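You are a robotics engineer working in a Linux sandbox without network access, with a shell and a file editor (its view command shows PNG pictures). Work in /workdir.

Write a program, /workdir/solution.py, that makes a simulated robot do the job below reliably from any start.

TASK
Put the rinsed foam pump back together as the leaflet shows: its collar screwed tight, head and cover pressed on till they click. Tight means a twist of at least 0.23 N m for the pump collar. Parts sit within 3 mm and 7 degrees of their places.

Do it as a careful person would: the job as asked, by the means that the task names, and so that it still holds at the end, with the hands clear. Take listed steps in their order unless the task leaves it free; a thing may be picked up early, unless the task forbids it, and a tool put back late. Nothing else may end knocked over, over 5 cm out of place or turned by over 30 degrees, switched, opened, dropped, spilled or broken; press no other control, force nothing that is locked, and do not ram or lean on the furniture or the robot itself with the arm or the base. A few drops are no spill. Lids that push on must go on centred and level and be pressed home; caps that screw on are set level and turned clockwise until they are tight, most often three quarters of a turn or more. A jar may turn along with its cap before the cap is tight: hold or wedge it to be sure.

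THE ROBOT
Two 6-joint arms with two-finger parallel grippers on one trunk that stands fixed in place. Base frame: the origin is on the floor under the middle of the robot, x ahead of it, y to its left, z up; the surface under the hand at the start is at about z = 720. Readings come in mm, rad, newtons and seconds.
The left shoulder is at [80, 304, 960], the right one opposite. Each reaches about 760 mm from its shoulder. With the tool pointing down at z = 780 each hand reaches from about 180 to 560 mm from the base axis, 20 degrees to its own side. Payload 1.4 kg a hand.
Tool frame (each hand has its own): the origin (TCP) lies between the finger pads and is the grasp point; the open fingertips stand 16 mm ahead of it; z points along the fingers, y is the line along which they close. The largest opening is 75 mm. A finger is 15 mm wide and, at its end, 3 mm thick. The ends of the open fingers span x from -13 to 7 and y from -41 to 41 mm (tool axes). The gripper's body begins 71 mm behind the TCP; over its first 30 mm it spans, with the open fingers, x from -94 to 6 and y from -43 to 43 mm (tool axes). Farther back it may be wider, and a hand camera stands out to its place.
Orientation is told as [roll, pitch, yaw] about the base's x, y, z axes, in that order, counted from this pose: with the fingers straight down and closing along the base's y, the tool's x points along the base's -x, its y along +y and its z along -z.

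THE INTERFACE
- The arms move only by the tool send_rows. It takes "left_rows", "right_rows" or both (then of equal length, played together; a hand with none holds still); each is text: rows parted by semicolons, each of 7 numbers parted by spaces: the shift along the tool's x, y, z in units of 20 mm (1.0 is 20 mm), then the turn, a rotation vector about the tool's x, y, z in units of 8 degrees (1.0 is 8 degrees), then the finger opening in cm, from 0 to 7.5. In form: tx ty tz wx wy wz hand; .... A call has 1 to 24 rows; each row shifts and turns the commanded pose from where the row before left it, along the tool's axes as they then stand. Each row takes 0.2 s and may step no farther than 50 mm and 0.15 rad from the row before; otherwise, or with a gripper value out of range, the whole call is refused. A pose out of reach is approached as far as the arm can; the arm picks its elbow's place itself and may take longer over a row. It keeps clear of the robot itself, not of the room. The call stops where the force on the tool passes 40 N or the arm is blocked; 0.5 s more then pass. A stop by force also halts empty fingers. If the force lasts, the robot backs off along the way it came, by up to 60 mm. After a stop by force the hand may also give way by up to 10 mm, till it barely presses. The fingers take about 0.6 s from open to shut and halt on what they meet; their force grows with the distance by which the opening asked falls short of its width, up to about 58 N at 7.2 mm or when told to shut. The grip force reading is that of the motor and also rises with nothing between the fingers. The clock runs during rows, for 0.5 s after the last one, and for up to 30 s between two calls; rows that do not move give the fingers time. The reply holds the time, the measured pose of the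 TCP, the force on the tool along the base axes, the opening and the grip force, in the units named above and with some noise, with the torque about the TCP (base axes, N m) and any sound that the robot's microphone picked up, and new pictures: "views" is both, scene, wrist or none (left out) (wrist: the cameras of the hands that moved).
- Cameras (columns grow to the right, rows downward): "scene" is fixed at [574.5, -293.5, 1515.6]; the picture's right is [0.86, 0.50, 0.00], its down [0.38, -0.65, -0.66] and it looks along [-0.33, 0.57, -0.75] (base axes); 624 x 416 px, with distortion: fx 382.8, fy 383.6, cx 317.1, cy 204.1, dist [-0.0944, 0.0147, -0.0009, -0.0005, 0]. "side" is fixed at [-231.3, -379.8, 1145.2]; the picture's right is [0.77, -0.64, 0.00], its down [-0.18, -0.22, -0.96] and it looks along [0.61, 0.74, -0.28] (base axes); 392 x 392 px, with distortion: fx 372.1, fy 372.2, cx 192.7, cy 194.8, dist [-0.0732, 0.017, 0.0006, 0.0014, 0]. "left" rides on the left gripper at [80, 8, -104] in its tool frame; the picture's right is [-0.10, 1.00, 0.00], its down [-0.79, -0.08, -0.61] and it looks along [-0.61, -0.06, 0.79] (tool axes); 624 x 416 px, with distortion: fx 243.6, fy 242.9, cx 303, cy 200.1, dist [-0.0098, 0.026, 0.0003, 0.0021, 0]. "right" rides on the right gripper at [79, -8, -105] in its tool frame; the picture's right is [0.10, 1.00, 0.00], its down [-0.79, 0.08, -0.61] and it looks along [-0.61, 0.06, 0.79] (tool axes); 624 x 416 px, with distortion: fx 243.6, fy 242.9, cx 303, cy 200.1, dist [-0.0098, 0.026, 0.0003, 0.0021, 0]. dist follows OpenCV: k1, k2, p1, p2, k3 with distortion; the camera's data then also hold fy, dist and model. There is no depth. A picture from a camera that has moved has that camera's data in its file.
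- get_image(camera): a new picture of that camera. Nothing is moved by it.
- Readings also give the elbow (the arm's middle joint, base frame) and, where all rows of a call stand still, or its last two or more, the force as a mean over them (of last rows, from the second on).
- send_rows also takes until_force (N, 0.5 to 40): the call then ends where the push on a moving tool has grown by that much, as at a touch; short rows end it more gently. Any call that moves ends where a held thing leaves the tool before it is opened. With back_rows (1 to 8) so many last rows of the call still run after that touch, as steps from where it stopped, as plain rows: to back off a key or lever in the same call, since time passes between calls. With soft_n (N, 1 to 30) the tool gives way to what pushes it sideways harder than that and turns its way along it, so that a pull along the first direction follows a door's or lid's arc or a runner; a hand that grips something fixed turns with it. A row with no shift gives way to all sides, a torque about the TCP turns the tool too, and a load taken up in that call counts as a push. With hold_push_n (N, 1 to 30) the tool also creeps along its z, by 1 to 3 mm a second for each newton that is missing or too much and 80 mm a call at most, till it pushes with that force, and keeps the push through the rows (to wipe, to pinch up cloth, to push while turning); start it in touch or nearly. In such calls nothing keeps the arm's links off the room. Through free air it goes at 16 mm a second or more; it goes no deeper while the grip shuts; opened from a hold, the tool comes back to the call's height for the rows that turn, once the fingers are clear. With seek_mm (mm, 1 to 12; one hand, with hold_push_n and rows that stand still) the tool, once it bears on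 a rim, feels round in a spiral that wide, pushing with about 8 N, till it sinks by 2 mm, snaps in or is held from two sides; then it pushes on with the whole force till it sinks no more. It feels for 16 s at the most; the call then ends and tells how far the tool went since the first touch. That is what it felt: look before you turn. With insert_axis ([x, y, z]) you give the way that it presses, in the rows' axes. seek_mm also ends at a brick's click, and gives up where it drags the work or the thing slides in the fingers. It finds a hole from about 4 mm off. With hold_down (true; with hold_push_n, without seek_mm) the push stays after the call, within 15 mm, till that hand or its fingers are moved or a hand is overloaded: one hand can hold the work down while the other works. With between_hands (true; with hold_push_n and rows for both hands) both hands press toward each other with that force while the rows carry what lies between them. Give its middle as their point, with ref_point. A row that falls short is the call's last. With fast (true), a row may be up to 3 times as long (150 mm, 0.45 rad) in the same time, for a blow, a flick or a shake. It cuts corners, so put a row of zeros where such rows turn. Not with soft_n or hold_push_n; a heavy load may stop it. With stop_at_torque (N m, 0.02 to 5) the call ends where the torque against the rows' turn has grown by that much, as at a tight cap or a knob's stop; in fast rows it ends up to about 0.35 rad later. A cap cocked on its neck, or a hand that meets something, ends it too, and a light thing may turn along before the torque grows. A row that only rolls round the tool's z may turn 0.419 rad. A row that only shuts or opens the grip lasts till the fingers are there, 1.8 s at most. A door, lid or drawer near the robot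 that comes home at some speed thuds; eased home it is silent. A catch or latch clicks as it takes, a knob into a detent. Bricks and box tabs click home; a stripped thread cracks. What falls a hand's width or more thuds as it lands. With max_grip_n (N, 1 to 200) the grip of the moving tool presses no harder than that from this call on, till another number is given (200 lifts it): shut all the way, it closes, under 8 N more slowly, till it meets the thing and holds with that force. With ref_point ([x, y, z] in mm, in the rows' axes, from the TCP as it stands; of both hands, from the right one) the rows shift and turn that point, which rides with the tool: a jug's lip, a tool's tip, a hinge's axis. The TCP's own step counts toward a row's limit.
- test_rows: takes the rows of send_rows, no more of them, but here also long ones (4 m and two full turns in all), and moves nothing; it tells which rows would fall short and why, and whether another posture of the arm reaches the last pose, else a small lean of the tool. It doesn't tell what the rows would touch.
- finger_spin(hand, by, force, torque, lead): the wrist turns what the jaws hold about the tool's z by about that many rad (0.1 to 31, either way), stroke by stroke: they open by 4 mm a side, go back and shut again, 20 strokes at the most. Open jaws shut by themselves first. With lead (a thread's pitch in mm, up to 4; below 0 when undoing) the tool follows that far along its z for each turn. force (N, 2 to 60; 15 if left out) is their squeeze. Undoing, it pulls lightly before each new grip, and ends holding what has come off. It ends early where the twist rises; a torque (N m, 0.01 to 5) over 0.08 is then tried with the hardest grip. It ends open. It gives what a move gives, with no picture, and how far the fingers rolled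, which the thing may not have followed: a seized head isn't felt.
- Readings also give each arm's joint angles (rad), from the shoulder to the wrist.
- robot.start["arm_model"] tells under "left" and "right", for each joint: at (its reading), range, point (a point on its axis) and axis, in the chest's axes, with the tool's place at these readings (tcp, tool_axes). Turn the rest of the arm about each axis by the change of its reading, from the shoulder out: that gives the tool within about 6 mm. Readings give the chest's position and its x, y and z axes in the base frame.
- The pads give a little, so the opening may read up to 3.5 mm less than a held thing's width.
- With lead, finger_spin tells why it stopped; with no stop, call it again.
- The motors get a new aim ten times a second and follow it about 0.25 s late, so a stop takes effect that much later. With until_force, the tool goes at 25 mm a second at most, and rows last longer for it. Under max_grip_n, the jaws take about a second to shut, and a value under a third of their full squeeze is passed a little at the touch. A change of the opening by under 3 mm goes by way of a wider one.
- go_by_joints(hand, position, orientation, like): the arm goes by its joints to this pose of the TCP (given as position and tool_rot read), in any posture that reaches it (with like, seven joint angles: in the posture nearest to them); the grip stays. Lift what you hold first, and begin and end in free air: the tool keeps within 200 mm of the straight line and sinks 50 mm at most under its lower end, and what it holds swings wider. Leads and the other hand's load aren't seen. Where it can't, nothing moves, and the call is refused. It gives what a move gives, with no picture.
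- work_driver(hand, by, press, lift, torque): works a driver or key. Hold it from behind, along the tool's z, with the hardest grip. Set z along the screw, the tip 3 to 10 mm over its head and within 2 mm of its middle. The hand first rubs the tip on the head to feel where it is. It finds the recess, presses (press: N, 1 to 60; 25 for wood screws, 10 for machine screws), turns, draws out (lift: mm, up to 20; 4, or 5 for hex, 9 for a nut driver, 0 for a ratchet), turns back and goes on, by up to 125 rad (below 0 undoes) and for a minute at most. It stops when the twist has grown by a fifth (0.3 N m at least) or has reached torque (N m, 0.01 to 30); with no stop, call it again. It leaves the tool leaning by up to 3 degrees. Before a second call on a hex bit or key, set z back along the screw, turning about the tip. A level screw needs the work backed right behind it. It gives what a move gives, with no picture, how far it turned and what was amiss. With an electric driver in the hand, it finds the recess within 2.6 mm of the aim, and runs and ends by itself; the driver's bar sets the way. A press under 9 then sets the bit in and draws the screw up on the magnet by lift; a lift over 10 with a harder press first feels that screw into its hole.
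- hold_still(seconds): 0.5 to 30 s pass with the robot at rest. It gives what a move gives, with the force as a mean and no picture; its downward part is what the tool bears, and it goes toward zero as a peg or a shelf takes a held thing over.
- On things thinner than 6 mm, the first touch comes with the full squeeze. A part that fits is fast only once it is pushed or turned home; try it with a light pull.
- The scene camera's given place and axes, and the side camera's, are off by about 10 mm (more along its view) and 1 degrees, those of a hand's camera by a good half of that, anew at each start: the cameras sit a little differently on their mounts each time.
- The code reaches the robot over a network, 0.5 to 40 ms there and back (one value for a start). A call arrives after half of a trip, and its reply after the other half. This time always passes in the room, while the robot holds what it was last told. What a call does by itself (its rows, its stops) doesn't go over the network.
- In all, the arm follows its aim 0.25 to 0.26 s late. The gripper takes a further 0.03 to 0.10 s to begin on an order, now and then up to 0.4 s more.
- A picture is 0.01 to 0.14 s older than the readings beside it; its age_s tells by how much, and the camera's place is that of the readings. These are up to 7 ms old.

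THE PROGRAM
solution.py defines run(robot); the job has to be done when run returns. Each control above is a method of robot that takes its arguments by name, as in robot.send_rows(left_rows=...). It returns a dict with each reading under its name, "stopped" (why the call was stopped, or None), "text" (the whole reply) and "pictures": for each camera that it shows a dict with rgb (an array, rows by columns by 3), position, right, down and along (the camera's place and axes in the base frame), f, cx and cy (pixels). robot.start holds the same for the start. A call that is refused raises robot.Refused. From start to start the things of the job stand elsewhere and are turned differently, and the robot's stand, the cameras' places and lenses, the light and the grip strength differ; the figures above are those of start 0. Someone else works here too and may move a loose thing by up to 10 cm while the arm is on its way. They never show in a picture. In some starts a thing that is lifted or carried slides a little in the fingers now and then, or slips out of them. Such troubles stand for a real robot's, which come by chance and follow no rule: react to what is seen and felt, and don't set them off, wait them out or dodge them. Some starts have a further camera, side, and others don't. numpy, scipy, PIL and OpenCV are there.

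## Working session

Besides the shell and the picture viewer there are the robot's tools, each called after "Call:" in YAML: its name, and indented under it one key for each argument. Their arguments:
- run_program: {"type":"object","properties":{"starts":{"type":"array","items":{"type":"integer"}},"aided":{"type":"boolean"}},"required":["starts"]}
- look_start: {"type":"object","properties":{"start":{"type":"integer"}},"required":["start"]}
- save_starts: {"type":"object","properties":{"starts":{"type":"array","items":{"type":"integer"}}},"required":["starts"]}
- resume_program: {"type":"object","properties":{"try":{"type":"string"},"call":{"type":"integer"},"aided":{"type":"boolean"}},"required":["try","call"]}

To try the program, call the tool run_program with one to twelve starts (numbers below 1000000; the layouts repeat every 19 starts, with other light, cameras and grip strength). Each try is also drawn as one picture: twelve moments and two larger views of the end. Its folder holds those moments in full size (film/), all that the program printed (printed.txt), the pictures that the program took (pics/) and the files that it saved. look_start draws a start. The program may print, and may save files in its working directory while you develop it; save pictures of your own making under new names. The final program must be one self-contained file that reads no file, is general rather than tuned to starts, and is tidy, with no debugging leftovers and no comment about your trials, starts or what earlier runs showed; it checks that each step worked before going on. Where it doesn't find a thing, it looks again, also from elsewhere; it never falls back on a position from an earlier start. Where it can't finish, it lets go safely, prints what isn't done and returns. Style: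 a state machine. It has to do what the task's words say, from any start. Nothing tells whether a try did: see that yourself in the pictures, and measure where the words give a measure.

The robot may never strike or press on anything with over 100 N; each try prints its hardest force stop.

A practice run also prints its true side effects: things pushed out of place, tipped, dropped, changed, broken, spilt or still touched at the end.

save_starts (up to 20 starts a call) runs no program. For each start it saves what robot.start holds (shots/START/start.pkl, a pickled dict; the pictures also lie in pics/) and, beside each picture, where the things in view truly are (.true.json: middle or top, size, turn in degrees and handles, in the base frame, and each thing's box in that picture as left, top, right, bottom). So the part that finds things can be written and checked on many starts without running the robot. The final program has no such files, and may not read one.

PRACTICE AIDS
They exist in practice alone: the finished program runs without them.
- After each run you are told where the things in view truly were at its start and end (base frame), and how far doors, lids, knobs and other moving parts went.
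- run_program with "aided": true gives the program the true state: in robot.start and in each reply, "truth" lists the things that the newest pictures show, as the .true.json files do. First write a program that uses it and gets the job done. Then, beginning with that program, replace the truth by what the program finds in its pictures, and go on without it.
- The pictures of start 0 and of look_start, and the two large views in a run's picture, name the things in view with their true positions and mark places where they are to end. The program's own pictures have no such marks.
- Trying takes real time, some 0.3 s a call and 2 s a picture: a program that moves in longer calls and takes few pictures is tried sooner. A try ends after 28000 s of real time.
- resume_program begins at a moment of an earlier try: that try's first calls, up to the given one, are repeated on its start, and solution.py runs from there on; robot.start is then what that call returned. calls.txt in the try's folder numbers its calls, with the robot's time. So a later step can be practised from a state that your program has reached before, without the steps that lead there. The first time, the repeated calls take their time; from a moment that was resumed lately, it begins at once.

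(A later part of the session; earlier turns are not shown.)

```bash
cd /workdir; cat dev/src/7_job.py | head -430
```

```text
# ---------------------------------------------------------------- the job

# Survey poses: x, y, z, heading, lean and roll.
SURVEY = {
    "right": [(280, 20, 940, 0.2, 0, 0), (330, 30, 950, 0.9, 0.15, 0.3), (380, 130, 990, 1.1, 0.8, 0),
              (350, -50, 940, 1.9, 0, 0), (420, -50, 940, 0.4, 0.2, 0), (300, -120, 950, 0.7, 0.3, -0.3),
              (260, -100, 940, 0.1, -0.2, 0)],
    "left": [(290, 340, 950, 0, 0, 0), (400, 330, 930, 0.3, 0.1, 0), (420, 200, 930, -0.3, 0.15, 0),
             (330, 200, 930, 0.9, 0, 0), (240, 300, 930, -0.1, -0.25, 0.3), (350, 200, 930, -1.7, 0, 0),
             (400, 130, 980, -0.5, 0.6, 0), (340, 40, 950, -0.9, 0.2, -0.3), (260, 120, 930, -0.2, -0.2, 0)]}

# Slopes and lengths of sight lines for a closer look: those preferred, then those that will do.
FROM_NEAR = ((0.7, 1.0), (190, 240)), ((0.55, 1.0, 1.35), (250, 310))
FROM_AFAR = ((0.95, 1.2), (300, 350)), ((0.85, 1.1), (200, 250)), ((0.55, 0.75), (260, 320))
FROM_ABOVE = ((1.45,), (160, 190)), ((1.35, 1.45), (250, 310))


@dataclass
class Gate:
    """A height of a part's foot at which it can catch on a rim.

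    It would with what lies tip mm over its foot, unless that is centred to within so many mm. The
    part is measured against the rim while its foot is still lead mm higher.
    """
    level: float
    within: float = 0.45
    tip: float = 0.0
    lead: float = 5.0


@dataclass
class Joint:
    """How a part goes onto the pump. Heights are those of its foot over the table.

    Past its last gate, the part is guided: it may be let go up to slack mm over its seat.
    """
    receiver: Kind
    hover: float
    gates: tuple
    slack: float = 7.0
    snaps: bool = False


JOINTS = {BARREL: Joint(BOTTLE, 140, (Gate(36, 0.8, tip=82),)),
          SPRING: Joint(BARREL, 146, (Gate(126, 2.0),)),
          PIN: Joint(BARREL, 146, (Gate(98, 0.8, lead=33),)),
          PISTON: Joint(BARREL, 146, (Gate(126),)),
          COLLAR: Joint(PISTON, 172, (Gate(127.2, tip=20.5, lead=24),), slack=13.5),
          MESH: Joint(PISTON, 166, (Gate(147.7),)),
          HEAD: Joint(MESH, 176, (Gate(158),), slack=13, snaps=True),
          COVER: Joint(COLLAR, 184, (Gate(166.4, 1.5), Gate(130)), slack=13, snaps=True)}
ON_THREAD, THREAD = 112.0, 9.5
TIGHT, PRESS = 0.45, 13.0
MOST_SETBACKS = 40


class Job:
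    """The state machine: each state is a method that returns the next one."""

    def __init__(self, robot):
        self.link = Link(robot)
        self.room = Room(np.array(robot.start["chest position"], float))
        self.arms = [Arm(self.link, self.room, name) for name in ("left", "right")]
        self.arms[0].other, self.arms[1].other = self.arms[::-1]
        self.views = [View(robot.start["pictures"][arm.name], arm) for arm in self.arms]
        self.pump, self.on_bottle, self.last_seen = [], [BOTTLE], {}
        self.surveyed = self.unchecked = self.run_down = self.twisted = self.tight = False
        self.hand, self.goal, self.nozzle, self.hold = self.arms[0], None, None, None
        self.setbacks, self.jams, self.presses, self.height_error = 0, 0, 0, 0.0

    def run(self):
        state = self.survey
        while state:
            try:
                state = state()
            except Setback as setback:
                print(f"setback: {setback}")
                self.setbacks += 1
                state = self.recover if self.setbacks < MOST_SETBACKS else self.give_up

    @property
    def kind(self):
        """The part whose turn it is."""
        return next((kind for kind in SEAT if kind not in self.pump), None)

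    @property
    def carrier(self):
        return next((arm for arm in self.arms if arm.load), None)

    @property
    def spot(self):
        """Where the pump stands, or last stood."""
        return (self.room.parts[BOTTLE].middle if BOTTLE in self.room.parts else self.last_seen[BOTTLE])[:2]

    def level(self, kind):
        """How high a part's foot should be over the table for now."""
        return ON_THREAD if kind is COLLAR and not self.run_down else SEAT[kind]

    def put_pump(self, xy):
        for kind in self.pump:
            self.room.parts[kind] = standing(kind, xy, self.level(kind))

    def over_pump(self, body):
        return bool(self.pump) and norm(body.middle[:2] - self.spot) < 30 and body.middle[2] > TABLE + 60

    def choose(self):
        """Decides on the next step of the leaflet."""
        self.room.clutter = 0.0
        if self.carrier and len(self.carrier.load) > 1:
            return self.free_bottle
        if self.pump and BOTTLE not in self.room.parts:
            return self.find_pump
        if self.carrier:
            return self.put_down if self.goal else self.insert if self.jams < 2 else self.set_aside
        if self.unchecked:
            return self.check
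        if COLLAR in self.pump and not self.tight:
            return self.check_collar if self.run_down else self.screw
        kind = self.kind
        if kind is None:
            return self.finish
        body = self.room.parts.get(kind) or self.hunt(kind)
        if kind is BOTTLE and body.upright and self.stands_well(body):
            return self.start_pump
        if not body.upright or self.hemmed_in(body):
            seen, _ = self.study(body)
            if seen is None:
                self.lose(kind, "is not where it seemed to be")
            self.room.parts[kind] = seen
        return self.fetch

    # ------------------------------------------------------------ finding things

    def survey(self):
        """Looks over the table, calibrates the arms by what they saw, and maps the room."""
        views = self.views[:2]
        for arm in self.arms:
            arm.grip(0)
        for arm in self.arms[::-1]:
            arm.other.park()
            for *place, heading, lean, roll in SURVEY[arm.name]:
                arm.travel(np.array(place) + 8 * self.setbacks * UP, facing(heading + 0.1 * self.setbacks, lean, roll))
                views += self.link.look(arm)
        bearings = agreeing([bearing(view, body) for view in views for body in coloured_parts(view)], 45)
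        if len({kind for _, kind, _, _ in bearings} | {PIN}) < 3 or all(b[1] is not PIN for b in bearings):
            raise Setback("too few parts were seen")
        room = self.room
        room.parts = {kind: as_laid_out(kind, xy) for kind, xy in adjust(self.arms, bearings).items()}
        for view in views:
            view.place(np.zeros(3))
        room.blocks.update(holder=find_holder(views, room.parts[PIN]), leaflet=find_leaflet(views), wall=find_wall(views),
                           housings=find_housings(views, min(body.middle[1] for body in room.parts.values())))
        for kind in (BOTTLE, BARREL, COLLAR, PISTON, MESH, HEAD, COVER, SPRING):
            if kind not in room.parts and (body := search(views, room, kind, WORK_AREA)):
                room.parts[kind] = body
        self.views, self.surveyed = views, True
        return self.choose

    def look_at(self, target, kinds, earlier=(), ranges=None):
        """A picture of a place where some parts may be, from another side than the earlier ones."""
        options = []
        for rises, distances in ranges or (FROM_AFAR if kinds in ((BOTTLE,), (COVER,)) else FROM_NEAR):
            for arm in (arm for arm in self.arms if not arm.load):
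                merits, tcps, rots, sights = viewpoints(arm, target, rises, distances, kinds)
                for view in earlier:
                    if view.shows(target) and norm(target - view.eye) < distances[-1] + 90:
                        merits = merits - 3 * np.maximum(sights @ unit(target - view.eye) - 0.5, 0)
                if len(merits):
                    best = merits.argmax()
                    options.append((merits[best] - 0.3 * (arm is not self.hand), arm, tcps[best], rots[best]))
            if options:
                break
        else:
            return []
        _, arm, tcp, rot = max(options, key=lambda option: option[0])
        self.make_way(arm)
        arm.grip(75)
        arm.travel(tcp, rot)
        view, = self.link.look(arm)
        align(view, self.room.blocks["holder"], target)
        return [view]

    def make_way(self, arm):
        self.hand = arm
        arm.other.park()

    def find(self, views, kind, region, expected=None):
        top = COLLAR if COLLAR in self.pump else BARREL
        return (kind is BOTTLE and top in self.pump and search_neck(views, top, self.level(top), region)
                or search(views, self.room, kind, region, expected))

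    def study(self, body, follow=True):
        """Looks at a part closely from two sides and finds it anew in those pictures, or where it has gone meanwhile."""
        views, level = [], TABLE + 100 if body.kind in self.pump and body.upright else max(body.middle[2], TABLE + 12)
        for _ in range(2):
            views += self.look_at(np.r_[body.middle[:2], level], (body.kind,), views)
        seen = self.find(views, body.kind, around(body.middle, 40 + body.kind.height / 2), body.middle)
        trace("study", views, body, seen)
        moved = follow and not seen and self.find(views[-1:], body.kind, around(body.middle, 130))
        return self.study(moved, False) if moved else (seen, views)

    def hunt(self, kind):
        """Looks for a part where it is likeliest and has been looked for least, till it is found."""
        (x0, y0), (x1, y1) = WORK_AREA
        places = grid(np.arange(x0 + 10, x1, 20), np.arange(y0 + 10, y1, 20), [TABLE + 14])
        places = places[[self.room.is_free(place, kind) for place in places]]
        near = self.last_seen.get(kind)
        hope = np.ones(len(places)) if near is None else 0.03 + np.exp(-(norm(places[:, :2] - near[:2]) / 110) ** 2)
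        views, counted = [], self.views if near is None else []
        self.room.clutter = max([kind.height if kind.stands else 2 * kind.radius]
                                + [SEAT[part] + part.height for part in self.pump if kind is BOTTLE])
        for _ in range(16):
            for view in counted:
                seen = view.shows(places) & (norm(places - view.eye) < 380) & self.room.in_sight(view.eye, places)
                hope[seen] *= 0.3
            target = places[((cdist(places, places) < 50) @ hope * hope).argmax()]
            counted = self.look_at(target, (kind,), views)
            views += counted
            hope[norm(places - target) < 30] *= 0.5
            region = around(target, 170)
            body = (self.find(counted, kind, region) or self.find(views, kind, region)) if counted else None
            trace("hunt", views, kind, target, body)
            if body:
                seen, counted = self.study(body)
                if seen:
                    self.room.parts[kind], self.room.clutter = seen, 0.0
                    return seen
                views = list(counted)
                self.room.missed.append((kind, body.middle))
        self.setbacks += MOST_SETBACKS // 4
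        self.unchecked, self.room.missed = kind is not BOTTLE, []
        raise Setback(f"the {kind.name} is nowhere to be seen")

    def lose(self, kind, why, doubt=True):
        """Forgets where a part is. One that was to be taken off the pump again is looked for there first."""
        self.unchecked |= self.over_pump(self.room.parts[kind])
        self.last_seen[kind], self.nozzle = self.room.parts.pop(kind).middle, None
        self.room.missed += [(kind, self.last_seen[kind])] * doubt
        raise Setback(f"the {kind.name} {why}")

    def find_pump(self):
        """Looks for the pump. If it has fallen over, only what the collar holds is still on it."""
        for kind in self.pump:
            self.room.parts.pop(kind, None)
        bottle = self.hunt(BOTTLE)
        if bottle.upright:
            self.put_pump(bottle.middle)
            self.tight &= MESH in self.pump or self.stands_well(bottle)
            self.twisted &= self.tight
            return self.choose
        self.on_bottle, self.pump, self.unchecked = self.pump if self.run_down else [BOTTLE], [], False
        return self.set_aside if self.carrier else self.choose

    def outside(self):
        """The parts of the pump that can be seen from outside."""
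        hidden = [SPRING, PIN] + [BARREL] * (COLLAR in self.pump) + [PISTON, MESH] * (HEAD in self.pump)
        return [self.room.parts[kind] for kind in self.pump if kind not in hidden]

    def sight_pump(self, view):
        """Finds the pump anew in a picture of the hand that is over it."""
        pump = self.outside()
        (moved,), (merit,) = likeliest([sightings(view, pump, pump, 18)], [(1,)], [(8, 8, 2)])
        trace("seen", view, pump[-1].moved(moved), pump[-1], merit)
        if merit < 0.6:
            self.lose(BOTTLE, "is not where it was")
        self.put_pump(self.spot + moved[:2])

    def compare(self, arm, extra, spread, reach):
        """The pump's outside and one more body, measured by both cameras, at the places that this arm reckons with.

        The pump may be reach mm off, and the other body by about spread (in x, y, z and rad). Unless
        the arm holds that body, it is taken to sit on the pump.
        """
        views = own, side = self.link.look(arm, arm.other)
        side.place(arm.other.offset)
        side.mask()
        pump, tied = [body for body in self.outside() if body.kind is not extra.kind], not arm.load
        sighted = [sightings(view, group, pump + [extra], reach + 5) for view in views for group in (pump, [extra])]
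        (moved, slid, off), merits = likeliest(
            sighted, [(1, 0, 0), (tied, 1, 0), (1, 0, -1), (tied, 1, -1)],
            [(reach / 2, reach / 2, 3), np.maximum(spread[:3], 1.5), [reach / 2] * 3])
        trace("merits", merits, moved, slid, off)
        if merits[0] + merits[2] < 0.5:
            self.lose(BOTTLE, "is not where it was")
        lift = moved[2] * UP
        for view, shift in ((own, -lift), (side, side.shift + off - lift)):
            view.place(shift)
            view.mask()
        bodies = [replace(body, middle=body.middle + moved - lift) for body in pump]
        bodies += [replace(extra, middle=extra.middle + tied * moved + slid - lift)]
        bodies = fit(views, bodies, [(1, 1, 0.5, 0.003)] * len(pump) + [spread], views, (3, 2, 1.5, 1.5))
        bodies = {body.kind: body.moved(-own.shift) for body in bodies}
        trace("compare", own, side, bodies)
        arm.other.offset = side.shift - own.shift
        self.put_pump(np.mean([bodies[body.kind].middle[:2] for body in pump], 0))
        self.height_error = own.shift[2]
        return bodies

    def inspect(self, kind):
        """A part of the pump as it is seen to sit, and how far that is over its seat."""
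        mouth = np.r_[self.spot, TABLE + SEAT[kind] + kind.height / 2]
        if not self.hand.faces(mouth):
            self.look_at(mouth, SEAT)
        arm = self.hand
        if not arm.other.faces(mouth) or arm.other.gap < 70:
            tcp, rot = arm.pose()
            _, watch = plan_watch(arm, mouth, np.zeros(1), tcp[None, None], rot[None])
            arm.other.grip(75)
            arm.other.travel(*watch)
        seen = self.compare(arm, standing(kind, self.spot, self.level(kind)), (1, 1, 3, 0.03), 12)[kind]
        seen.middle = seen.middle + self.height_error * UP
        trace("check", seen)
        return seen, seen.at(0)[2] - TABLE - SEAT[kind]

    def peer(self, kind):
        """The spring or the pin as it is seen to sit in the barrel from above, or None."""
        views = self.look_at(np.r_[self.spot, TABLE + 126], SEAT, ranges=FROM_ABOVE)
        if not views:
            raise Setback("there is no way to look into the barrel")
        self.sight_pump(views[0])
        body = standing(kind, self.spot, SEAT[kind])
        off = find_in_bore(views[0], refine(views, replace(self.room.parts[BARREL], floor=TABLE + 118)), kind)
        trace("peer", views[0], body, off)
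        return None if off is None else replace(body, middle=body.middle + off)

    # ------------------------------------------------------------ fetching a part

    def hemmed_in(self, body):
        """Whether something taller stands right beside a part on the table."""
        return self.room.distance(body.at(body.kind.height + 25), (*SEAT, "table")) < 20

    def stands_well(self, bottle):
        xy = bottle.middle[:2]
        return (spot_merit(self.room, BOTTLE, xy[None])[0] > min(next(free_spots(self.room, BOTTLE, 1))[0] - 0.8, 0.5)
                and len(stroke_range(self.arms[0], xy)) > 35)

    def start_pump(self):
        self.pump = list(self.on_bottle)
        self.put_pump(self.spot)
        return self.choose

    def fetch(self):
        """Picks the next part in a grip that leads to its seat or, failing that, to a better place."""
        kind = self.kind
        body, merit, grip, seat, rise = self.room.parts[kind], -np.inf, None, None, 60
        if kind is not BOTTLE:
            seat, rise = standing(kind, self.spot, SEAT[kind]), JOINTS[kind].hover - SEAT[kind]
            merit, grip, _ = best_grip(self.arms, body, [kind.pinch], [(0, seat)], rise, self.nozzle)
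        self.goal = None
        if merit < 1.5:
            pinches = kind.pinches[kind is BOTTLE and self.run_down:]
            _, other, self.goal = best_grip(self.arms, body, pinches, waysides(self.arms, body, seat, rise), 60, self.nozzle)
            grip = other or grip
        if grip is None:
            self.lose(kind, "cannot be gripped where it seems to be", doubt=False)
        trace("grip", grip, self.goal)
        self.pick(grip)
        return self.choose

    def sight_part(self, grip, level, reach):
        """The part that a hand is about to take, found anew, or placed by the cage that hides it."""
        view, = self.link.look(grip.arm)
        kind = grip.body.kind
        body = replace(grip.body, middle=np.r_[self.room.parts[kind].middle[:2], level])
        align(view, self.room.blocks["holder"], body.middle)
        if self.room.in_sight(view.eye, body.at(grip.pinch), SEAT):
            body = locate(view, body, reach)
            trace("pick", view, body, self.room.parts[kind])
            if body.score < (0.38 if kind.pale else 0.25):
                self.lose(kind, "is not where it was")
            self.room.parts[kind] = body
        if kind is HEAD and body.upright and self.nozzle is None:
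            self.nozzle = find_nozzle(view, body)
            trace("nozzle", self.nozzle)
            if abs(self.nozzle @ grip.rot[:, 1]) > 0.5:
                raise Setback("the head's nozzle would be between the fingers")
        return body.moved(-view.shift)

    def pick(self, grip):
        arm, kind, planned = grip.arm, grip.body.kind, grip.body.middle
        self.make_way(arm)
        arm.grip(grip.opening)
        first, *stops = grip.approach()
        arm.travel(grip.tcp + grip.rot @ first, grip.rot)
        for stop in (*stops, np.zeros(3)):
            seen = self.sight_part(grip, planned[2], 16 if stop.any() else 7)
            if norm(seen.middle - planned) > 14:
                raise Setback(f"the {kind.name} has moved")
            grip = grip.on(seen)
            tcp = grip.tcp + grip.rot @ stop
            if not arm.line(tcp, grip.rot, step=8, until_force=12):
                arm.barred.append(arm.solve(grip.tcp, grip.rot))
                raise Setback(f"a finger met something at the {kind.name}")
            arm.settle(tcp, grip.rot, 0.7)
        out = np.zeros(3) if self.over_pump(seen) else way_out(self.room, self.room.parts[kind])
        arm.grip(0, kind.squeeze)
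        trace("gap", arm.gap, grip.width)
        if not (max(grip.width - 4.5, 1) < arm.gap < grip.width + (10 if kind is HEAD else 5)):
            arm.grip(grip.opening)
            self.lose(kind, "is not between the fingers")
        del self.room.parts[kind]
        arm.take([grip.gripped])
        arm.load, self.nozzle, self.jams = [centred(arm.load[0], grip.pinch)], None, 0
        if out.any():
            arm.line(arm.pose()[0] + out, grip.rot, step=6)
        self.lift(arm, 50)

    def lift(self, arm, least=0):
        """Raises what a hand holds off the table or out of the pump."""
        (tcp, rot), body = arm.pose(), arm.held()[0]
        wanted = JOINTS[body.kind].hover if body.kind in JOINTS and self.over_pump(body) else 45
        rise = max(least, TABLE + wanted - body.balls()[:, 2].min())
        if rise > 3:
            arm.line(tcp + rise * UP, rot, step=12)

    @staticmethod
    def lower(arm, tcp, rot, push, beyond):
        """Goes straight down to tcp and up to beyond mm farther, till it pushes with push newtons.

        The push is judged both by the force reading and by how far the soft arm falls short. Gives
        how far over tcp it ended.
        """
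        rest, short = arm.read("ft_force")[2], 0.0
        while (over := (arm.pose()[0] - tcp)[2]) > 0.7 - beyond and arm.read("ft_force")[2] - rest + 1.2 * short < 2 * push:
            goal = max(over - np.clip(over - 7, 3, 9), -beyond)
            arm.line(tcp + goal * UP, rot, step=5)
            short = max(short + (arm.pose()[0] - tcp)[2] - goal - 0.3, 0)
            trace("steer", np.r_[0, 0, tcp[2] - arm.pose()[0][2]] + [short, 0, 0], 0, arm.read("ft_force")[2] - rest)
        if short > 2:
            arm.nudge(short * UP)
```

```bash
cd /workdir; cat dev/src/7_job.py | tail -n +431
```

```text
        return over

    @staticmethod
    def release(arm, back=45):
        """Opens the fingers and draws them clear."""
        arm.load = []
        arm.grip(arm.gap + (7 if arm.gap < 14 else 14))
        tcp, rot = arm.pose()
        ways = np.array([unit(UP - rot[:, 2]), UP])
        away = ways[np.minimum(arm.clearance(arm.solve(tcp + back * ways, np.array([rot, rot])), without=SEAT), 8).argmax()]
        arm.line(tcp + 14 * away, rot, step=5)
        arm.line(tcp + back * away, rot)

    def set_aside(self):
        """Chooses a place on the table for the held part or pump."""
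        arm = self.carrier
        load = arm.load[-1]
        goals = [(merit + 3 * goal.upright + placings(arm, load, arm.gap, goal, 60)[0].max(), goal)
                 for merit, xy in free_spots(self.room, load.kind, 4)
                 for goal in (*other_ways(load.kind, xy), standing(load.kind, xy))
                 if (load.kind.stands if goal.upright else len(arm.load) == 1)]
        _, self.goal = max(goals, key=lambda option: option[0])
        return self.put_down

    def put_down(self):
        """Sets the held part or pump on the table."""
        arm, goal = self.carrier, self.goal
        merits, tcps, rots = placings(arm, arm.load[-1], arm.gap, goal, 60)
        merits -= 0.2 * np.abs(arm.solve(tcps, rots) - arm.joints()).max(1)
        if merits.max() == -np.inf:
            self.setbacks += 1
            return self.set_aside if self.setbacks < MOST_SETBACKS else self.give_up
        tcp, rot = tcps[merits.argmax()], rots[merits.argmax()]
        self.make_way(arm)
        arm.travel(tcp + 50 * UP, rot)
        arm.line(tcp + 16 * UP, rot, step=10)
        self.lower(arm, tcp, rot, 3, 14)
        if len(arm.load) > 1:
            self.put_pump(arm.held()[0].middle)
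            self.release(arm)
            return self.choose
        self.room.parts[goal.kind] = replace(goal, middle=np.r_[arm.held()[0].middle[:2], goal.middle[2]])
        self.release(arm)
        view, = self.link.look(arm)
        seen = locate(view, self.room.parts[goal.kind], 12)
        trace("seen", view, seen, goal)
        if seen.score < (0.38 if goal.kind.pale else 0.25):
            self.lose(goal.kind, "did not stay as it was put")
        self.room.parts[goal.kind] = seen
        return self.start_pump if goal.kind is BOTTLE and goal.upright else self.choose

    # ------------------------------------------------------------ putting it together

    def aim(self, arm, reach):
        """Measures the held part against the pump. Gives the point of the table under the receiving
        mouth, and the tool axes that hold the part upright."""
        kind = arm.load[0].kind
        bodies = self.compare(arm, arm.held()[0], (2.5, 2.5, 2.5, 0.04), reach)
        held, receiver = bodies[kind], bodies[JOINTS[kind].receiver]
        trace("aim", held, receiver, bodies)
        if held.score < 0.25:
            raise Setback(f"the {kind.name} is not seen in the fingers")
        arm.take([held])
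        top = receiver.kind.height
        return receiver.at(top) - (SEAT[receiver.kind] + top) * UP, swing_onto(held.axis, UP) @ arm.pose()[1]

    @staticmethod
    def carry(arm, origin, rot, level):
        """Brings the held part's foot to level over origin."""
        tcp = origin + level * UP - rot @ arm.load[0].at(0)
        if not arm.line(tcp, rot, step=8, until_force=12):
            raise Setback(f"the {arm.load[0].kind.name} met something")
        arm.settle(tcp, rot, 1.5)

    @staticmethod
    def steer(arm, origin, gate, floor):
        """Edges the held part down to floor, passing the gate only when centred. False where it catches."""
        tries = stalls = 0
        while stalls < 4:
            miss = origin + (gate.level + gate.tip) * UP - arm.held()[0].at(gate.tip)
            if miss[2] > gate.level - floor:
                return True
            sink = 1.8
            if miss[2] < -0.2 and norm(miss[:2]) > gate.within and tries < 8:
                sink, tries = np.clip(-miss[2] - 1.2, -0.5, sink), tries + (miss[2] > -2.5)
            before = arm.pose()[0][2]
            arm.nudge(np.r_[0.8 * miss[:2], -sink])
            stalls = stalls + 1 if sink > 1.5 and before - arm.pose()[0][2] < 0.7 else max(stalls - 1, 0)
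            trace("steer", miss, sink, arm.read("ft_force")[2])
            if arm.read("ft_force")[2] > 9:
                break
        return False

    def seat(self, arm, origin, rot, foot):
        """Takes the held part from its last gate down to foot. False where it jams well above that."""
        kind = arm.load[0].kind
        if foot > self.level(kind) + 3:
            self.carry(arm, origin, rot, foot + 4)
            self.steer(arm, origin, Gate(foot + 1), foot + 1)
            return True
        tcp, joint = origin + self.level(kind) * UP - rot @ arm.load[0].at(0), JOINTS[kind]
        self.link.snaps = self.presses = 0
        return self.lower(arm, tcp, rot, *((PRESS, 16) if joint.snaps else (5, 2))) < joint.slack

    def insert(self):
        """Centres the held part on the pump and lowers it in."""
        arm = self.hand = self.carrier
        kind, joint, seat = self.kind, JOINTS[self.kind], self.level(self.kind)
        mouth = np.r_[self.spot, TABLE + SEAT[joint.receiver] + joint.receiver.height]
        (last, rot), watch = plan_insertion(arm, standing(kind, self.spot, seat), joint.hover - seat, mouth)
        foot = (last + rot @ arm.load[0].at(0))[2] - TABLE
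        if not self.over_pump(arm.held()[0]):
            arm.other.park()
        arm.travel(last + (joint.hover - foot) * UP, rot)
        arm.other.grip(75)
        arm.other.travel(*watch)
        origin, rot = self.aim(arm, 13)
        if angle_between(arm.held()[0].axis, UP) > 0.08 or kind is BARREL:
            self.carry(arm, origin, rot, joint.hover - 8)
            origin, rot = self.aim(arm, 6)
        for gate in joint.gates:
            for attempt in range(6):
                self.carry(arm, origin, rot, gate.level + gate.lead)
                origin, rot = self.aim(arm, 4)
                if gate.lead > 8:
                    self.carry(arm, origin, rot, max(gate.level, foot) + 6)
                probe = min(1.6 * gate.within, 1.4) * about(2, 2.4 * attempt)[:, 0] * (attempt > 1)
                if (self.steer(arm, origin + probe, gate, max(gate.level - 2.5, foot))
                        and (gate is not joint.gates[-1] or self.seat(arm, origin, rot, foot))):
                    break
                trace("caught")
            else:
                raise Setback(f"the {kind.name} does not go in")
        self.room.parts[kind], self.unchecked = standing(kind, self.spot, seat), True
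        arm.error[11] += 0.7 * self.height_error
        self.release(arm)
        return self.check

    def check(self):
        """Sees whether the part just let go sits as it should."""
        kind, joint = self.kind, JOINTS[self.kind]
        self.room.parts[kind] = standing(kind, self.spot, self.level(kind))
        if kind in (SPRING, PIN):
            seen, high = self.peer(kind), 0.0
            askew = seen and norm(seen.middle[:2] - self.spot) > 4.5
        else:
            seen, high = self.inspect(kind)
            seen = seen if seen.score > (0.53 if kind.clear else 0.35) else None
            askew = seen and angle_between(seen.axis, UP) > 0.09
        if seen and joint.snaps and (high > 2 or not self.link.snaps) and self.presses < 3:
            return self.press
        self.unchecked = False
        if not seen:
            self.room.parts[kind] = standing(kind, self.spot)
            self.lose(kind, "is not on the pump")
        if askew or high > 2 + self.level(kind) - SEAT[kind]:
            sunk = kind.radius_at(0, 5) < joint.receiver.width_at(joint.receiver.height) / 2
            self.room.parts[kind] = replace(seen, floor=TABLE + sunk * (SEAT[joint.receiver] + joint.receiver.height))
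            raise Setback(f"the {kind.name} is not seated")
        self.pump.append(kind)
        self.put_pump(self.spot)
        self.link.snaps = self.presses = 0
        for arm in self.arms:
            arm.barred = []
        return self.choose

    def press(self):
        """Pushes the head or the cover home with the shut fingertips."""
        arm, kind = self.arms[0], self.kind
        self.presses += 1
        self.make_way(arm)
        rot = facing(np.median(stroke_range(arm, self.spot)))
        top = TABLE + SEAT[kind] + kind.height + FINGERTIP
        arm.grip(75)
        arm.travel(np.r_[self.spot, top + 25], rot)
        self.sight_pump(*self.link.look(arm))
        arm.grip(0, 20)
        arm.line(np.r_[self.spot, top + 16], rot, step=5)
        self.lower(arm, np.r_[self.spot, top], rot, PRESS + 2 * self.presses, 18)
        arm.line(np.r_[self.spot, top + 25], rot, step=10)
        arm.grip(75)
        return self.check

    # ------------------------------------------------------------ the collar

    def grip_collar(self, arm, yaw, squeeze, lean=0.0):
        tcp, rot = collar_poses(self.spot, yaw, 0, lean)
        arm.grip(72)
        arm.travel(tcp - 40 * rot[:, 2], rot)
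        self.sight_pump(*self.link.look(arm))
        tcp, rot = collar_poses(self.spot, yaw, 0, lean)
        if not arm.line(tcp, rot, step=8, until_force=12):
            raise Setback("a finger met the pump")
        arm.settle(tcp, rot)
        self.pinch_round(arm, COLLAR, squeeze)

    @staticmethod
    def pinch_round(arm, kind, squeeze):
        arm.grip(0, squeeze)
        trace("gap", arm.gap, 2 * kind.radius)
        if not -7.5 < arm.gap - 2 * kind.radius < 4:
            raise Setback(f"the {kind.name} is not between the fingers")

    def spin(self, angle, push):
        """Turns the collar, clockwise for an angle over 0, stroke by stroke with the pump pressed on the table."""
        arm = self.arms[0]
        self.make_way(arm)
        left = abs(angle)
        while left > 0:
            yaws = stroke_range(arm, self.spot)[::int(np.sign(angle))][:6 + int(left / 0.07)]
            if len(yaws) < 6:
                raise Setback("there is no room to turn the collar")
            self.grip_collar(arm, yaws[0], COLLAR.squeeze)
            for part in np.array_split(yaws[2::2], max(1, len(yaws) // 14)):
                tcp = arm.pose()[0]
                tcps = np.linspace(tcp, np.r_[self.spot, tcp[2]], len(part) + 1)[1:]
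                arm.play(*forward(arm.base, arm.solve(tcps, facing(part)))[:2], hold_push_n=push)
                trace("spun", arm.pose()[0] - np.r_[self.spot, TABLE], arm.read("ft_force"), arm.read("ft_torque")[2])
            self.put_pump(arm.pose()[0])
            self.release(arm, 40)
            left -= abs(yaws[0] - yaws[-1])

    def screw(self):
        """Runs the collar down its thread while the bottle stands on the table."""
        self.spin(THREAD + 1.5, 8)
        self.run_down = True
        self.put_pump(self.spot)
        return self.check_collar

    def check_collar(self):
        """Sees whether the collar has come all the way down, before and after it is twisted tight."""
        if self.inspect(COLLAR)[1] > 1.3:
            return self.unscrew
        self.tight = self.twisted
        return self.choose if self.tight else self.lift_pump

    def unscrew(self):
        """Turns a collar that has gone on askew off its thread, to be set on afresh."""
        self.spin(-THREAD, 2)
        self.run_down = self.twisted = False
        self.put_pump(self.spot)
        self.pump.remove(COLLAR)
        raise Setback("the collar went on askew")

    def lift_pump(self):
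        """Lifts the pump by its collar, to where the other hand has room to hold the bottle."""
        arm = self.arms[0]
        self.make_way(arm)
        _, self.hold = _, hold = plan_hold(arm, self.spot)
        if hold is None:
            raise Setback("there is no room to hold the bottle")
        self.grip_collar(arm, hold.first_yaw, 58, hold.lean)
        self.last_seen[BOTTLE] = self.room.parts[BOTTLE].middle
        arm.take([self.room.parts.pop(kind) for kind in self.pump[::-1]])
        tcp, rot = arm.pose()
        arm.line(tcp + hold.lift * UP, rot, step=12)
        arm.travel(*collar_poses(hold.xy, hold.yaw, hold.lift, hold.lean))
        return self.hold_bottle

    def hold_bottle(self):
        arm, hold = self.carrier, self.hold
        holder, pump = arm.other, [body for body in arm.held() if body.kind in (COLLAR, BOTTLE)]
        holder.grip(75)
        holder.travel(pump[-1].at(HOLD_HEIGHT) - HOLD_APPROACH * hold.rot[:, 2], hold.rot)
        view, = self.link.look(holder)
        (moved,), (merit,) = likeliest([sightings(view, pump, pump, 18)], [(1,)], [(6, 6, 6)])
        trace("hold", view, pump[-1].moved(moved), pump[-1], merit)
        if merit < 0.3:
            raise Setback("the bottle is not seen under the hand")
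        tcp = pump[-1].at(HOLD_HEIGHT) + moved - 4 * hold.rot[:, 2]
        if not holder.line(tcp, hold.rot, step=8, until_force=12):
            raise Setback("a finger met the bottle")
        holder.settle(tcp, hold.rot)
        self.pinch_round(holder, BOTTLE, 50)
        return self.tighten

    def tighten(self):
        """Twists the collar against the held bottle till both hands feel that it is tight."""
        arm = self.carrier
        holder = arm.other
        (tcp, rot), (origin, axes) = arm.pose(), holder.pose()
        start = (tcp - origin) @ axes
        for _ in range(12):
            rest, turned = arm.read("ft_torque")[2] - holder.read("ft_torque")[2], 0.0
            while turned < HOLD_TURN and not self.twisted:
                arm.twist(-0.03)
                turned += 0.03
                twist = (arm.read("ft_torque")[2] - holder.read("ft_torque")[2] - rest) / 2
                trace("twist", twist, arm, holder)
                self.twisted = twist > TIGHT
            if self.twisted:
                arm.twist(0.1)
                return self.free_bottle
            arm.grip(62)
            for _ in range(4):
                arm.twist(turned / 4)
            origin, axes = holder.pose()
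            arm.settle(origin + axes @ start, rot)
            trace("regrip", origin + axes @ start - tcp, arm.pose()[0] - tcp)
            self.pinch_round(arm, COLLAR, 58)
        raise Setback("the collar does not get tight")

    def free_bottle(self):
        """Lets go of the bottle, so that the pump can be stood back on the table."""
        arm = self.hand = self.carrier
        holder = arm.other
        arm.grip(0, 58)
        holder.grip(75)
        tcp, rot = holder.pose()
        if norm((tcp - arm.held()[-1].middle)[:2]) < HOLD_APPROACH - 10:
            holder.line(tcp - HOLD_APPROACH * rot[:, 2], rot, step=10)
        holder.park()
        return self.set_aside

    # ------------------------------------------------------------ the end, and mishaps

    def recover(self):
        """Notes what has been dropped and draws the hands clear of whatever they were at."""
        arm = self.carrier
        if arm and len(arm.load) > 1 and arm.holds():
            return self.free_bottle
        fallen = arm.held()[-1] if arm and not arm.holds() else None
        if fallen:
            self.last_seen[fallen.kind], arm.load = fallen.middle, []
            self.unchecked = fallen.kind is self.kind and self.over_pump(fallen)
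        for arm in self.arms:
            tcp, rot = arm.pose()
            free = arm.clearance(np.array([arm.joints(), arm.solve(tcp - 45 * rot[:, 2], rot)]))
            if arm.load:
                self.jams += 1
                self.lift(arm)
            elif (arm is self.hand and tcp[2] < TABLE + 190 or free[0] < 15) and free[1] > min(free[0], 0):
                arm.grip(arm.gap + 14)
                arm.line(tcp - 45 * rot[:, 2], rot, step=8)
        return self.choose if self.surveyed else self.survey

    def park(self):
        for arm in self.arms:
            arm.park()

    def finish(self):
        self.park()
        print("The pump is assembled.")

    def stow(self):
        if self.carrier and self.carrier.holds():
            self.free_bottle()
            self.set_aside()
            self.put_down()

    def let_go(self):
        """Lowers what is still held straight down till it rests, and opens the fingers."""
        if arm := self.carrier:
            tcp, rot = arm.pose()
            if arm.holds():
                self.lower(arm, tcp + (TABLE - arm.held()[-1].balls()[:, 2].min()) * UP, rot, 3, 5)
            self.release(arm)

    def give_up(self):
        """Sets down what is held, parks the hands, and says what is left."""
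        self.room.clutter = 0.0
        for step in (self.stow, self.stow, self.stow, self.let_go, self.park):
            try:
                step()
            except Setback as setback:
                print(f"setback: {setback}")
        left = [f"the {kind.name} is not fitted" for kind in SEAT if kind not in self.pump]
        print("Not done:", "; ".join(left + ["the collar is not tight"] * (not self.tight)) or "the hands are not parked")


def centred(body, height):
    """A part in tool axes once the fingers have closed on it: it lies in their middle plane."""
    pinch = body.at(height) * [1, 0, 1]
    axis = unit(body.axis * [1, 0, 1])
    return Body(body.kind, pinch - axis * (height - body.kind.height / 2), axis)


def find_nozzle(view, head):
    ways = about(2, circle(36))[:, :, 0]
    dark = sum(sample(view.channel(HEAD.tint, 0.7), view.project(head.at(h) + 18 * ways)) for h in (24, 27))
    return ways[np.argmax(dark + np.roll(dark, 1) + np.roll(dark, -1))]


def find_in_bore(view, barrel, kind):
    """How far off the barrel's axis the spring or the pin is seen in its blue bore, or None."""
    places = grid(span(12, 0.5), span(12, 0.5), [0])
    points = barrel.at(SEAT[SPRING] + SPRING.height - SEAT[BARREL]) + places
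    keep = (norm(places) < 12) & view.shows(points) & ~view.covered(points, barrel)
    red, _, blue = (sample(plane, view.project(points[keep])) for plane in cv2.split(view.rgb))
    warmth = red / (blue + 0.02)
    found = warmth > (2.6 if kind is PIN else 1.55) * np.median(np.r_[warmth, 0.46])
    trace("bore", found.sum() / 4, keep.sum() / 4)
    if found.sum() < 40:
        return None
    off = places[keep][found].mean(0)
    spoke = norm(places[keep] - off)
    hollow = red[(spoke > 3) & (spoke < 5)].mean() > 1.1 * red[spoke < 2].mean()
    return off if kind is PIN or hollow or norm(off) > 4.5 else None


def trace(*what):
    pass


def run(robot):
    Job(robot).run()
```

```bash
cd /workdir; cut -c1-220 runs/044_start66/log.txt | grep -v "^ *call\|send_rows" | head -120; ls runs/044_start66/ov | head -80; cat dev/dumps.py
```

```text
DROPS 66 []
SURVEY bottle call0 real1 sim0
FETCH bottle call37 real173 sim63
  grip l pinch111 play22 aside0 skew0.0 lean0.00 m2.0 goal [290.  80. 779.] [0. 0. 1.]
  001_pick_bottle l d[1.1 1.1 1.4] s0.72 tilt0 T[12.9  3.9  2.6] 0
  002_pick_bottle l d[ 1.1 -0.8  0.6] s0.59 tilt0 T[14.   3.1  3.2] 0
  gap 38.4 39.2
PUT_DOWN bottle call50 real210 sim109
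    steer 0.0/8.8/1 0.0/4.7/0 1.7/3.7/2 4.3/3.6/6
  003_seen_bottle l d[-2.8  0.2  1.2] s0.63 tilt0 T[13.2  1.2  1.2] 0
  005 study(2) [295.1 332.7 734. ] s0.70 tilt81 T[15.1  3.7  2. ] 80
FETCH barrel call72 real257 sim146
setback: the barrel cannot be gripped where it seems to be
RECOVER barrel call72 real261 sim146
  006 hunt barrel at [290. 340.] [297.  333.8 734.7] s0.73 tilt81 T[17.   4.8  2.7] 80 T [280. 329. 732.]
  008 study(2) [295.  332.6 734. ] s0.70 tilt81 T[15.   3.6  2. ] 80
  010 study(2) [296.8 332.8 735.5] s0.79 tilt81 T[16.8  3.8  3.5] 80
FETCH barrel call92 real309 sim195
setback: the barrel cannot be gripped where it seems to be
RECOVER barrel call92 real311 sim195
  011 hunt barrel at [290. 340.] [297.3 333.3 734.4] s0.72 tilt81 T[17.3  4.3  2.4] 80 T [280. 329. 732.]
  013 study(2) [294.8 332.5 733.9] s0.70 tilt81 T[14.8  3.5  1.9] 80
  015 study(2) [296.9 333.1 735.6] s0.79 tilt81 T[16.9  4.1  3.6] 80
FETCH barrel call113 real358 sim242
setback: the barrel cannot be gripped where it seems to be
RECOVER barrel call113 real361 sim242
  016 hunt barrel at [290. 340.] [297.2 333.4 734.8] s0.72 tilt81 T[17.2  4.4  2.8] 80 T [280. 329. 732.]
  018 study(2) [295.6 331.8 733.3] s0.70 tilt81 T[15.6  2.8  1.3] 80
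  020 study(2) [296.8 333.  735.4] s0.79 tilt81 T[16.8  4.   3.4] 80
FETCH barrel call134 real407 sim290
setback: the barrel cannot be gripped where it seems to be
RECOVER barrel call134 real410 sim290
  021 hunt barrel at [290. 340.] [297.  333.5 734.6] s0.72 tilt81 T[17.   4.5  2.6] 80 T [280. 329. 732.]
  023 study(2) [294.7 332.4 733.8] s0.69 tilt81 T[14.7  3.4  1.8] 80
  025 study(2) [297.1 333.1 735.5] s0.79 tilt81 T[17.1  4.1  3.5] 80
FETCH barrel call155 real462 sim338
setback: the barrel cannot be gripped where it seems to be
RECOVER barrel call155 real466 sim338
  026 hunt barrel at [290. 340.] [297.  333.5 734.4] s0.73 tilt81 T[17.   4.5  2.4] 80 T [280. 329. 732.]
  028 study(2) [293.1 332.2 733.7] s0.72 tilt81 T[13.1  3.2  1.7] 80
  030 study(2) [296.9 333.  735.8] s0.79 tilt81 T[16.9  4.   3.8] 80
FETCH barrel call176 real527 sim392
setback: the barrel cannot be gripped where it seems to be
RECOVER barrel call176 real532 sim392
  031 hunt barrel at [290. 340.] [296.9 333.8 734.5] s0.72 tilt81 T[16.9  4.8  2.5] 80 T [280. 329. 732.]
  033 study(2) [294.9 332.6 733.9] s0.70 tilt81 T[14.9  3.6  1.9] 80
  035 study(2) [297.1 332.7 735.5] s0.79 tilt81 T[17.1  3.7  3.5] 80
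FETCH barrel call197 real593 sim446
setback: the barrel cannot be gripped where it seems to be
RECOVER barrel call197 real598 sim446
  036 hunt barrel at [290. 340.] [297.2 333.5 734.8] s0.73 tilt81 T[17.2  4.5  2.8] 80 T [280. 329. 732.]
  038 study(2) [294.8 332.7 733.8] s0.70 tilt80 T[14.8  3.7  1.8] 80
  040 study(2) [297.  333.1 735.7] s0.80 tilt81 T[17.   4.1  3.7] 80
FETCH barrel call218 real663 sim498
setback: the barrel cannot be gripped where it seems to be
RECOVER barrel call218 real667 sim498
  041 hunt barrel at [290. 340.] [297.1 333.6 734.5] s0.73 tilt81 T[17.1  4.6  2.5] 80 T [280. 329. 732.]
  043 study(2) [294.7 332.3 733.8] s0.70 tilt81 T[14.7  3.3  1.8] 80
  045 study(2) [297.4 333.3 735.3] s0.76 tilt82 T[17.4  4.3  3.3] 80
FETCH barrel call238 real730 sim550
setback: the barrel cannot be gripped where it seems to be
RECOVER barrel call238 real734 sim550
  046 hunt barrel at [290. 340.] [297.2 333.7 734.6] s0.72 tilt81 T[17.2  4.7  2.6] 80 T [280. 329. 732.]
  048 study(2) [294.8 332.9 733.9] s0.69 tilt81 T[14.8  3.9  1.9] 80
  050 study(2) [296.8 332.9 735.6] s0.79 tilt81 T[16.8  3.9  3.6] 80
FETCH barrel call259 real793 sim604
setback: the barrel cannot be gripped where it seems to be
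RECOVER barrel call259 real798 sim604
  051 hunt barrel at [290. 340.] [297.1 333.4 734.9] s0.73 tilt81 T[17.1  4.4  2.9] 80 T [280. 329. 732.]
  053 study(2) [294.9 332.6 734. ] s0.70 tilt80 T[14.9  3.6  2. ] 80
  055 study(2) [296.6 332.9 736. ] s0.78 tilt81 T[16.6  3.9  4. ] 80
FETCH barrel call280 real852 sim659
setback: the barrel cannot be gripped where it seems to be
RECOVER barrel call280 real857 sim659
  056 hunt barrel at [290. 340.] [297.2 333.6 734.6] s0.73 tilt81 T[17.2  4.6  2.6] 80 T [280. 329. 732.]
  058 study(2) [295.1 331.2 732.9] s0.71 tilt80 T[15.1  2.2  0.9] 80
  060 study(2) [297.  332.8 736.1] s0.78 tilt81 T[17.   3.8  4.1] 80
FETCH barrel call301 real915 sim712
setback: the barrel cannot be gripped where it seems to be
RECOVER barrel call301 real920 sim712
  061 hunt barrel at [290. 340.] [297.5 333.5 734.7] s0.73 tilt81 T[17.5  4.5  2.7] 80 T [280. 329. 732.]
  063 study(2) [294.9 332.6 733.9] s0.69 tilt81 T[14.9  3.6  1.9] 80
  065 study(2) [296.7 333.  735.5] s0.79 tilt81 T[16.7  4.   3.5] 80
FETCH barrel call322 real977 sim765
setback: the barrel cannot be gripped where it seems to be
RECOVER barrel call322 real981 sim765
  066 hunt barrel at [290. 340.] [297.1 333.5 734.6] s0.72 tilt81 T[17.1  4.5  2.6] 80 T [280. 329. 732.]
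  068 study(2) [295.7 331.9 733.4] s0.71 tilt81 T[15.7  2.9  1.4] 80
  070 study(2) [294.5 333.2 733.8] s0.69 tilt80 T[14.5  4.2  1.8] 80
FETCH barrel call343 real1038 sim817
setback: the barrel cannot be gripped where it seems to be
RECOVER barrel call343 real1042 sim817
  071 hunt barrel at [290. 340.] [297.2 333.9 734.6] s0.73 tilt81 T[17.2  4.9  2.6] 80 T [280. 329. 732.]
  073 study(2) [294.7 332.4 734. ] s0.69 tilt80 T[14.7  3.4  2. ] 80
  075 study(2) [296.9 332.9 735.5] s0.79 tilt81 T[16.9  3.9  3.5] 80
FETCH barrel call363 real1095 sim869
setback: the barrel cannot be gripped where it seems to be
RECOVER barrel call363 real1100 sim869
  076 hunt barrel at [290. 340.] [297.4 333.8 734.7] s0.72 tilt81 T[17.4  4.8  2.7] 80 T [280. 329. 732.]
  078 study(2) [295.  332.8 734. ] s0.70 tilt82 T[15.   3.8  2. ] 80
  080 study(2) [294.5 333.4 734. ] s0.70 tilt80 T[14.5  4.4  2. ] 80
FETCH barrel call384 real1156 sim922
setback: the barrel cannot be gripped where it seems to be
RECOVER barrel call384 real1161 sim922
  081 hunt barrel at [290. 340.] [296.9 333.3 734.5] s0.73 tilt81 T[16.9  4.3  2.5] 80 T [280. 329. 732.]
  083 study(2) [294.7 332.6 733.9] s0.69 tilt80 T[14.7  3.6  1.9] 80
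  085 study(2) [296.8 333.  735.4] s0.80 tilt81 T[16.8  4.   3.4] 80
FETCH barrel call404 real1217 sim972
setback: the barrel cannot be gripped where it seems to be
RECOVER barrel call404 real1221 sim972
  086 hunt barrel at [290. 340.] [297.2 334.  734.6] s0.72 tilt81 T[17.2  5.   2.6] 80 T [280. 329. 732.]
  088 study(2) [294.7 332.9 733.8] s0.70 tilt80 T[14.7  3.9  1.8] 80
  090 study(2) [297.1 332.5 735.8] s0.79 tilt81 T[17.1  3.5  3.8] 80
FETCH barrel call424 real1271 sim1022
setback: the barrel cannot be gripped where it seems to be
RECOVER barrel call424 real1275 sim1022
  091 hunt barrel at [290. 340.] [297.3 333.6 734.5] s0.73 tilt81 T[17.3  4.6  2.5] 80 T [280. 329. 732.]
  093 study(2) [294.7 332.9 733.8] s0.70 tilt80 T[14.7  3.9  1.8] 80
  095 study(2) [297.  332.9 735.9] s0.79 tilt81 T[17.   3.9  3.9] 80
FETCH barrel call445 real1324 sim1074
001.was
001_.pkl
001_pick_bottle.jpg
002.was
002_.pkl
002_pick_bottle.jpg
003.was
003_.pkl
003_seen_bottle.jpg
004_.pkl
005_.pkl
006_.pkl
007_.pkl
008_.pkl
009_.pkl
010_.pkl
011_.pkl
012_.pkl
013_.pkl
014_.pkl
015_.pkl
016_.pkl
017_.pkl
018_.pkl
019_.pkl
020_.pkl
021_.pkl
022_.pkl
023_.pkl
024_.pkl
025_.pkl
026_.pkl
027_.pkl
028_.pkl
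029_.pkl
030_.pkl
031_.pkl
032_.pkl
033_.pkl
034_.pkl
035_.pkl
036_.pkl
037_.pkl
038_.pkl
039_.pkl
040_.pkl
041_.pkl
042_.pkl
043_.pkl
044_.pkl
045_.pkl
046_.pkl
047_.pkl
048_.pkl
049_.pkl
050_.pkl
051_.pkl
052_.pkl
053_.pkl
054_.pkl
055_.pkl
056_.pkl
057_.pkl
058_.pkl
059_.pkl
060_.pkl
061_.pkl
062_.pkl
063_.pkl
064_.pkl
065_.pkl
066_.pkl
067_.pkl
068_.pkl
069_.pkl
070_.pkl
071_.pkl
072_.pkl
073_.pkl
074_.pkl
import os,sys,glob,pickle; sys.path.insert(0,'/workdir/dev')
import pump; from pump import *; from mont import mont
np.set_printoptions(suppress=True,linewidth=200,precision=1)
K={k.name:k for k in SEAT}
def B(t): return Body(K[t[0]],*t[1:])
class Still:
    class Refused(Exception): pass
    def __init__(s,r): s.start=r
    def send_rows(s,**kw): return s.start
def load(run,k):
    f=glob.glob('/workdir/runs/%s/ov/%03d_*.pkl'%(run,k))[0] if isinstance(k,int) else k
    d=pickle.load(open(f,'rb')); r=d['reply']
    for p in r['pictures'].values(): p['rgb']=cv2.imdecode(p['rgb'],1)
    job=Job.__new__(Job); job.link=Link(Still(r)); job.room=room=Room(np.array(r['chest position'],float)); room.blocks=d['blocks']; room.parts={K[t[0]]:B(t) for t in d['parts']}
    job.arms=[]
    for name,(e,eye,ax,ld) in zip(('left','right'),d['arms']):
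        a=Arm.__new__(Arm); a.link,a.room,a.name=job.link,room,name; a.side=1 if name=='left' else -1; a.base=np.array(r['chest position'])+[60,300*a.side,0]
        a.parked=a.base+[200,20*a.side,40],facing(0.1*a.side); a.offset=d.get("offsets",np.zeros((2,3)))[int(name=="right")]; a.error,a.eye,a.eye_axes,a.load,a.barred,a.opening,a.held_gap=e,eye,ax,[B(t) for t in ld],[],0,0; job.arms.append(a)
    job.arms[0].other,job.arms[1].other=job.arms[::-1]; job.pump=[K[n] for n in d['pump']]; job.run_down=d.get('run_down',False); job.hand=job.arms[d['hand']=='right']
    d['name']=f.split('/')[-1][:-5]; job.height_error=0; job.last_seen={}; job.setbacks=0; job.nozzle=None; job.views=[]
    w=f[:-5]+'.was'
    if os.path.exists(w): d['seen'],d['was']=[B(t) for t in pickle.load(open(w,'rb'))]
    return job,d
def views(job,d):
    vs=[View(job.link.reply['pictures'][a.name],a) for a in (job.hand,job.hand.other) if a.name in job.link.reply['pictures']]
    for v,s in zip(vs,d.get('shifts',())): v.place(s); v.mask()
    return vs
def upright_crop(v,body,lo,hi,half=36,sc=7):
    ex=unit(np.cross(body.axis,v.eye-body.middle)); xs=np.arange(-half,half,1/sc); hs=np.arange(hi,lo,-1/sc)
    u=v.project(body.at(0)+hs[:,None,None]*body.axis+xs[None,:,None]*ex).astype(np.float32)
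    im=cv2.remap(v.rgb,u,None,cv2.INTER_CUBIC); im=(255*np.clip(im*0.6,0,1)**0.8).astype(np.uint8)[:,:,::-1].copy()
    for h in range(int(lo),int(hi)):
        if h%5==0: r=int((hi-h)*sc); cv2.line(im,(0,r),(10,r),(0,0,255)); h%10 or cv2.putText(im,str(h),(12,r+4),0,0.4,(0,0,255))
    for x in range(-half+half%5,half,5): c=int((x+half)*sc); cv2.line(im,(c,0),(c,12 if x%10==0 else 6),(0,0,255))
    return im
```

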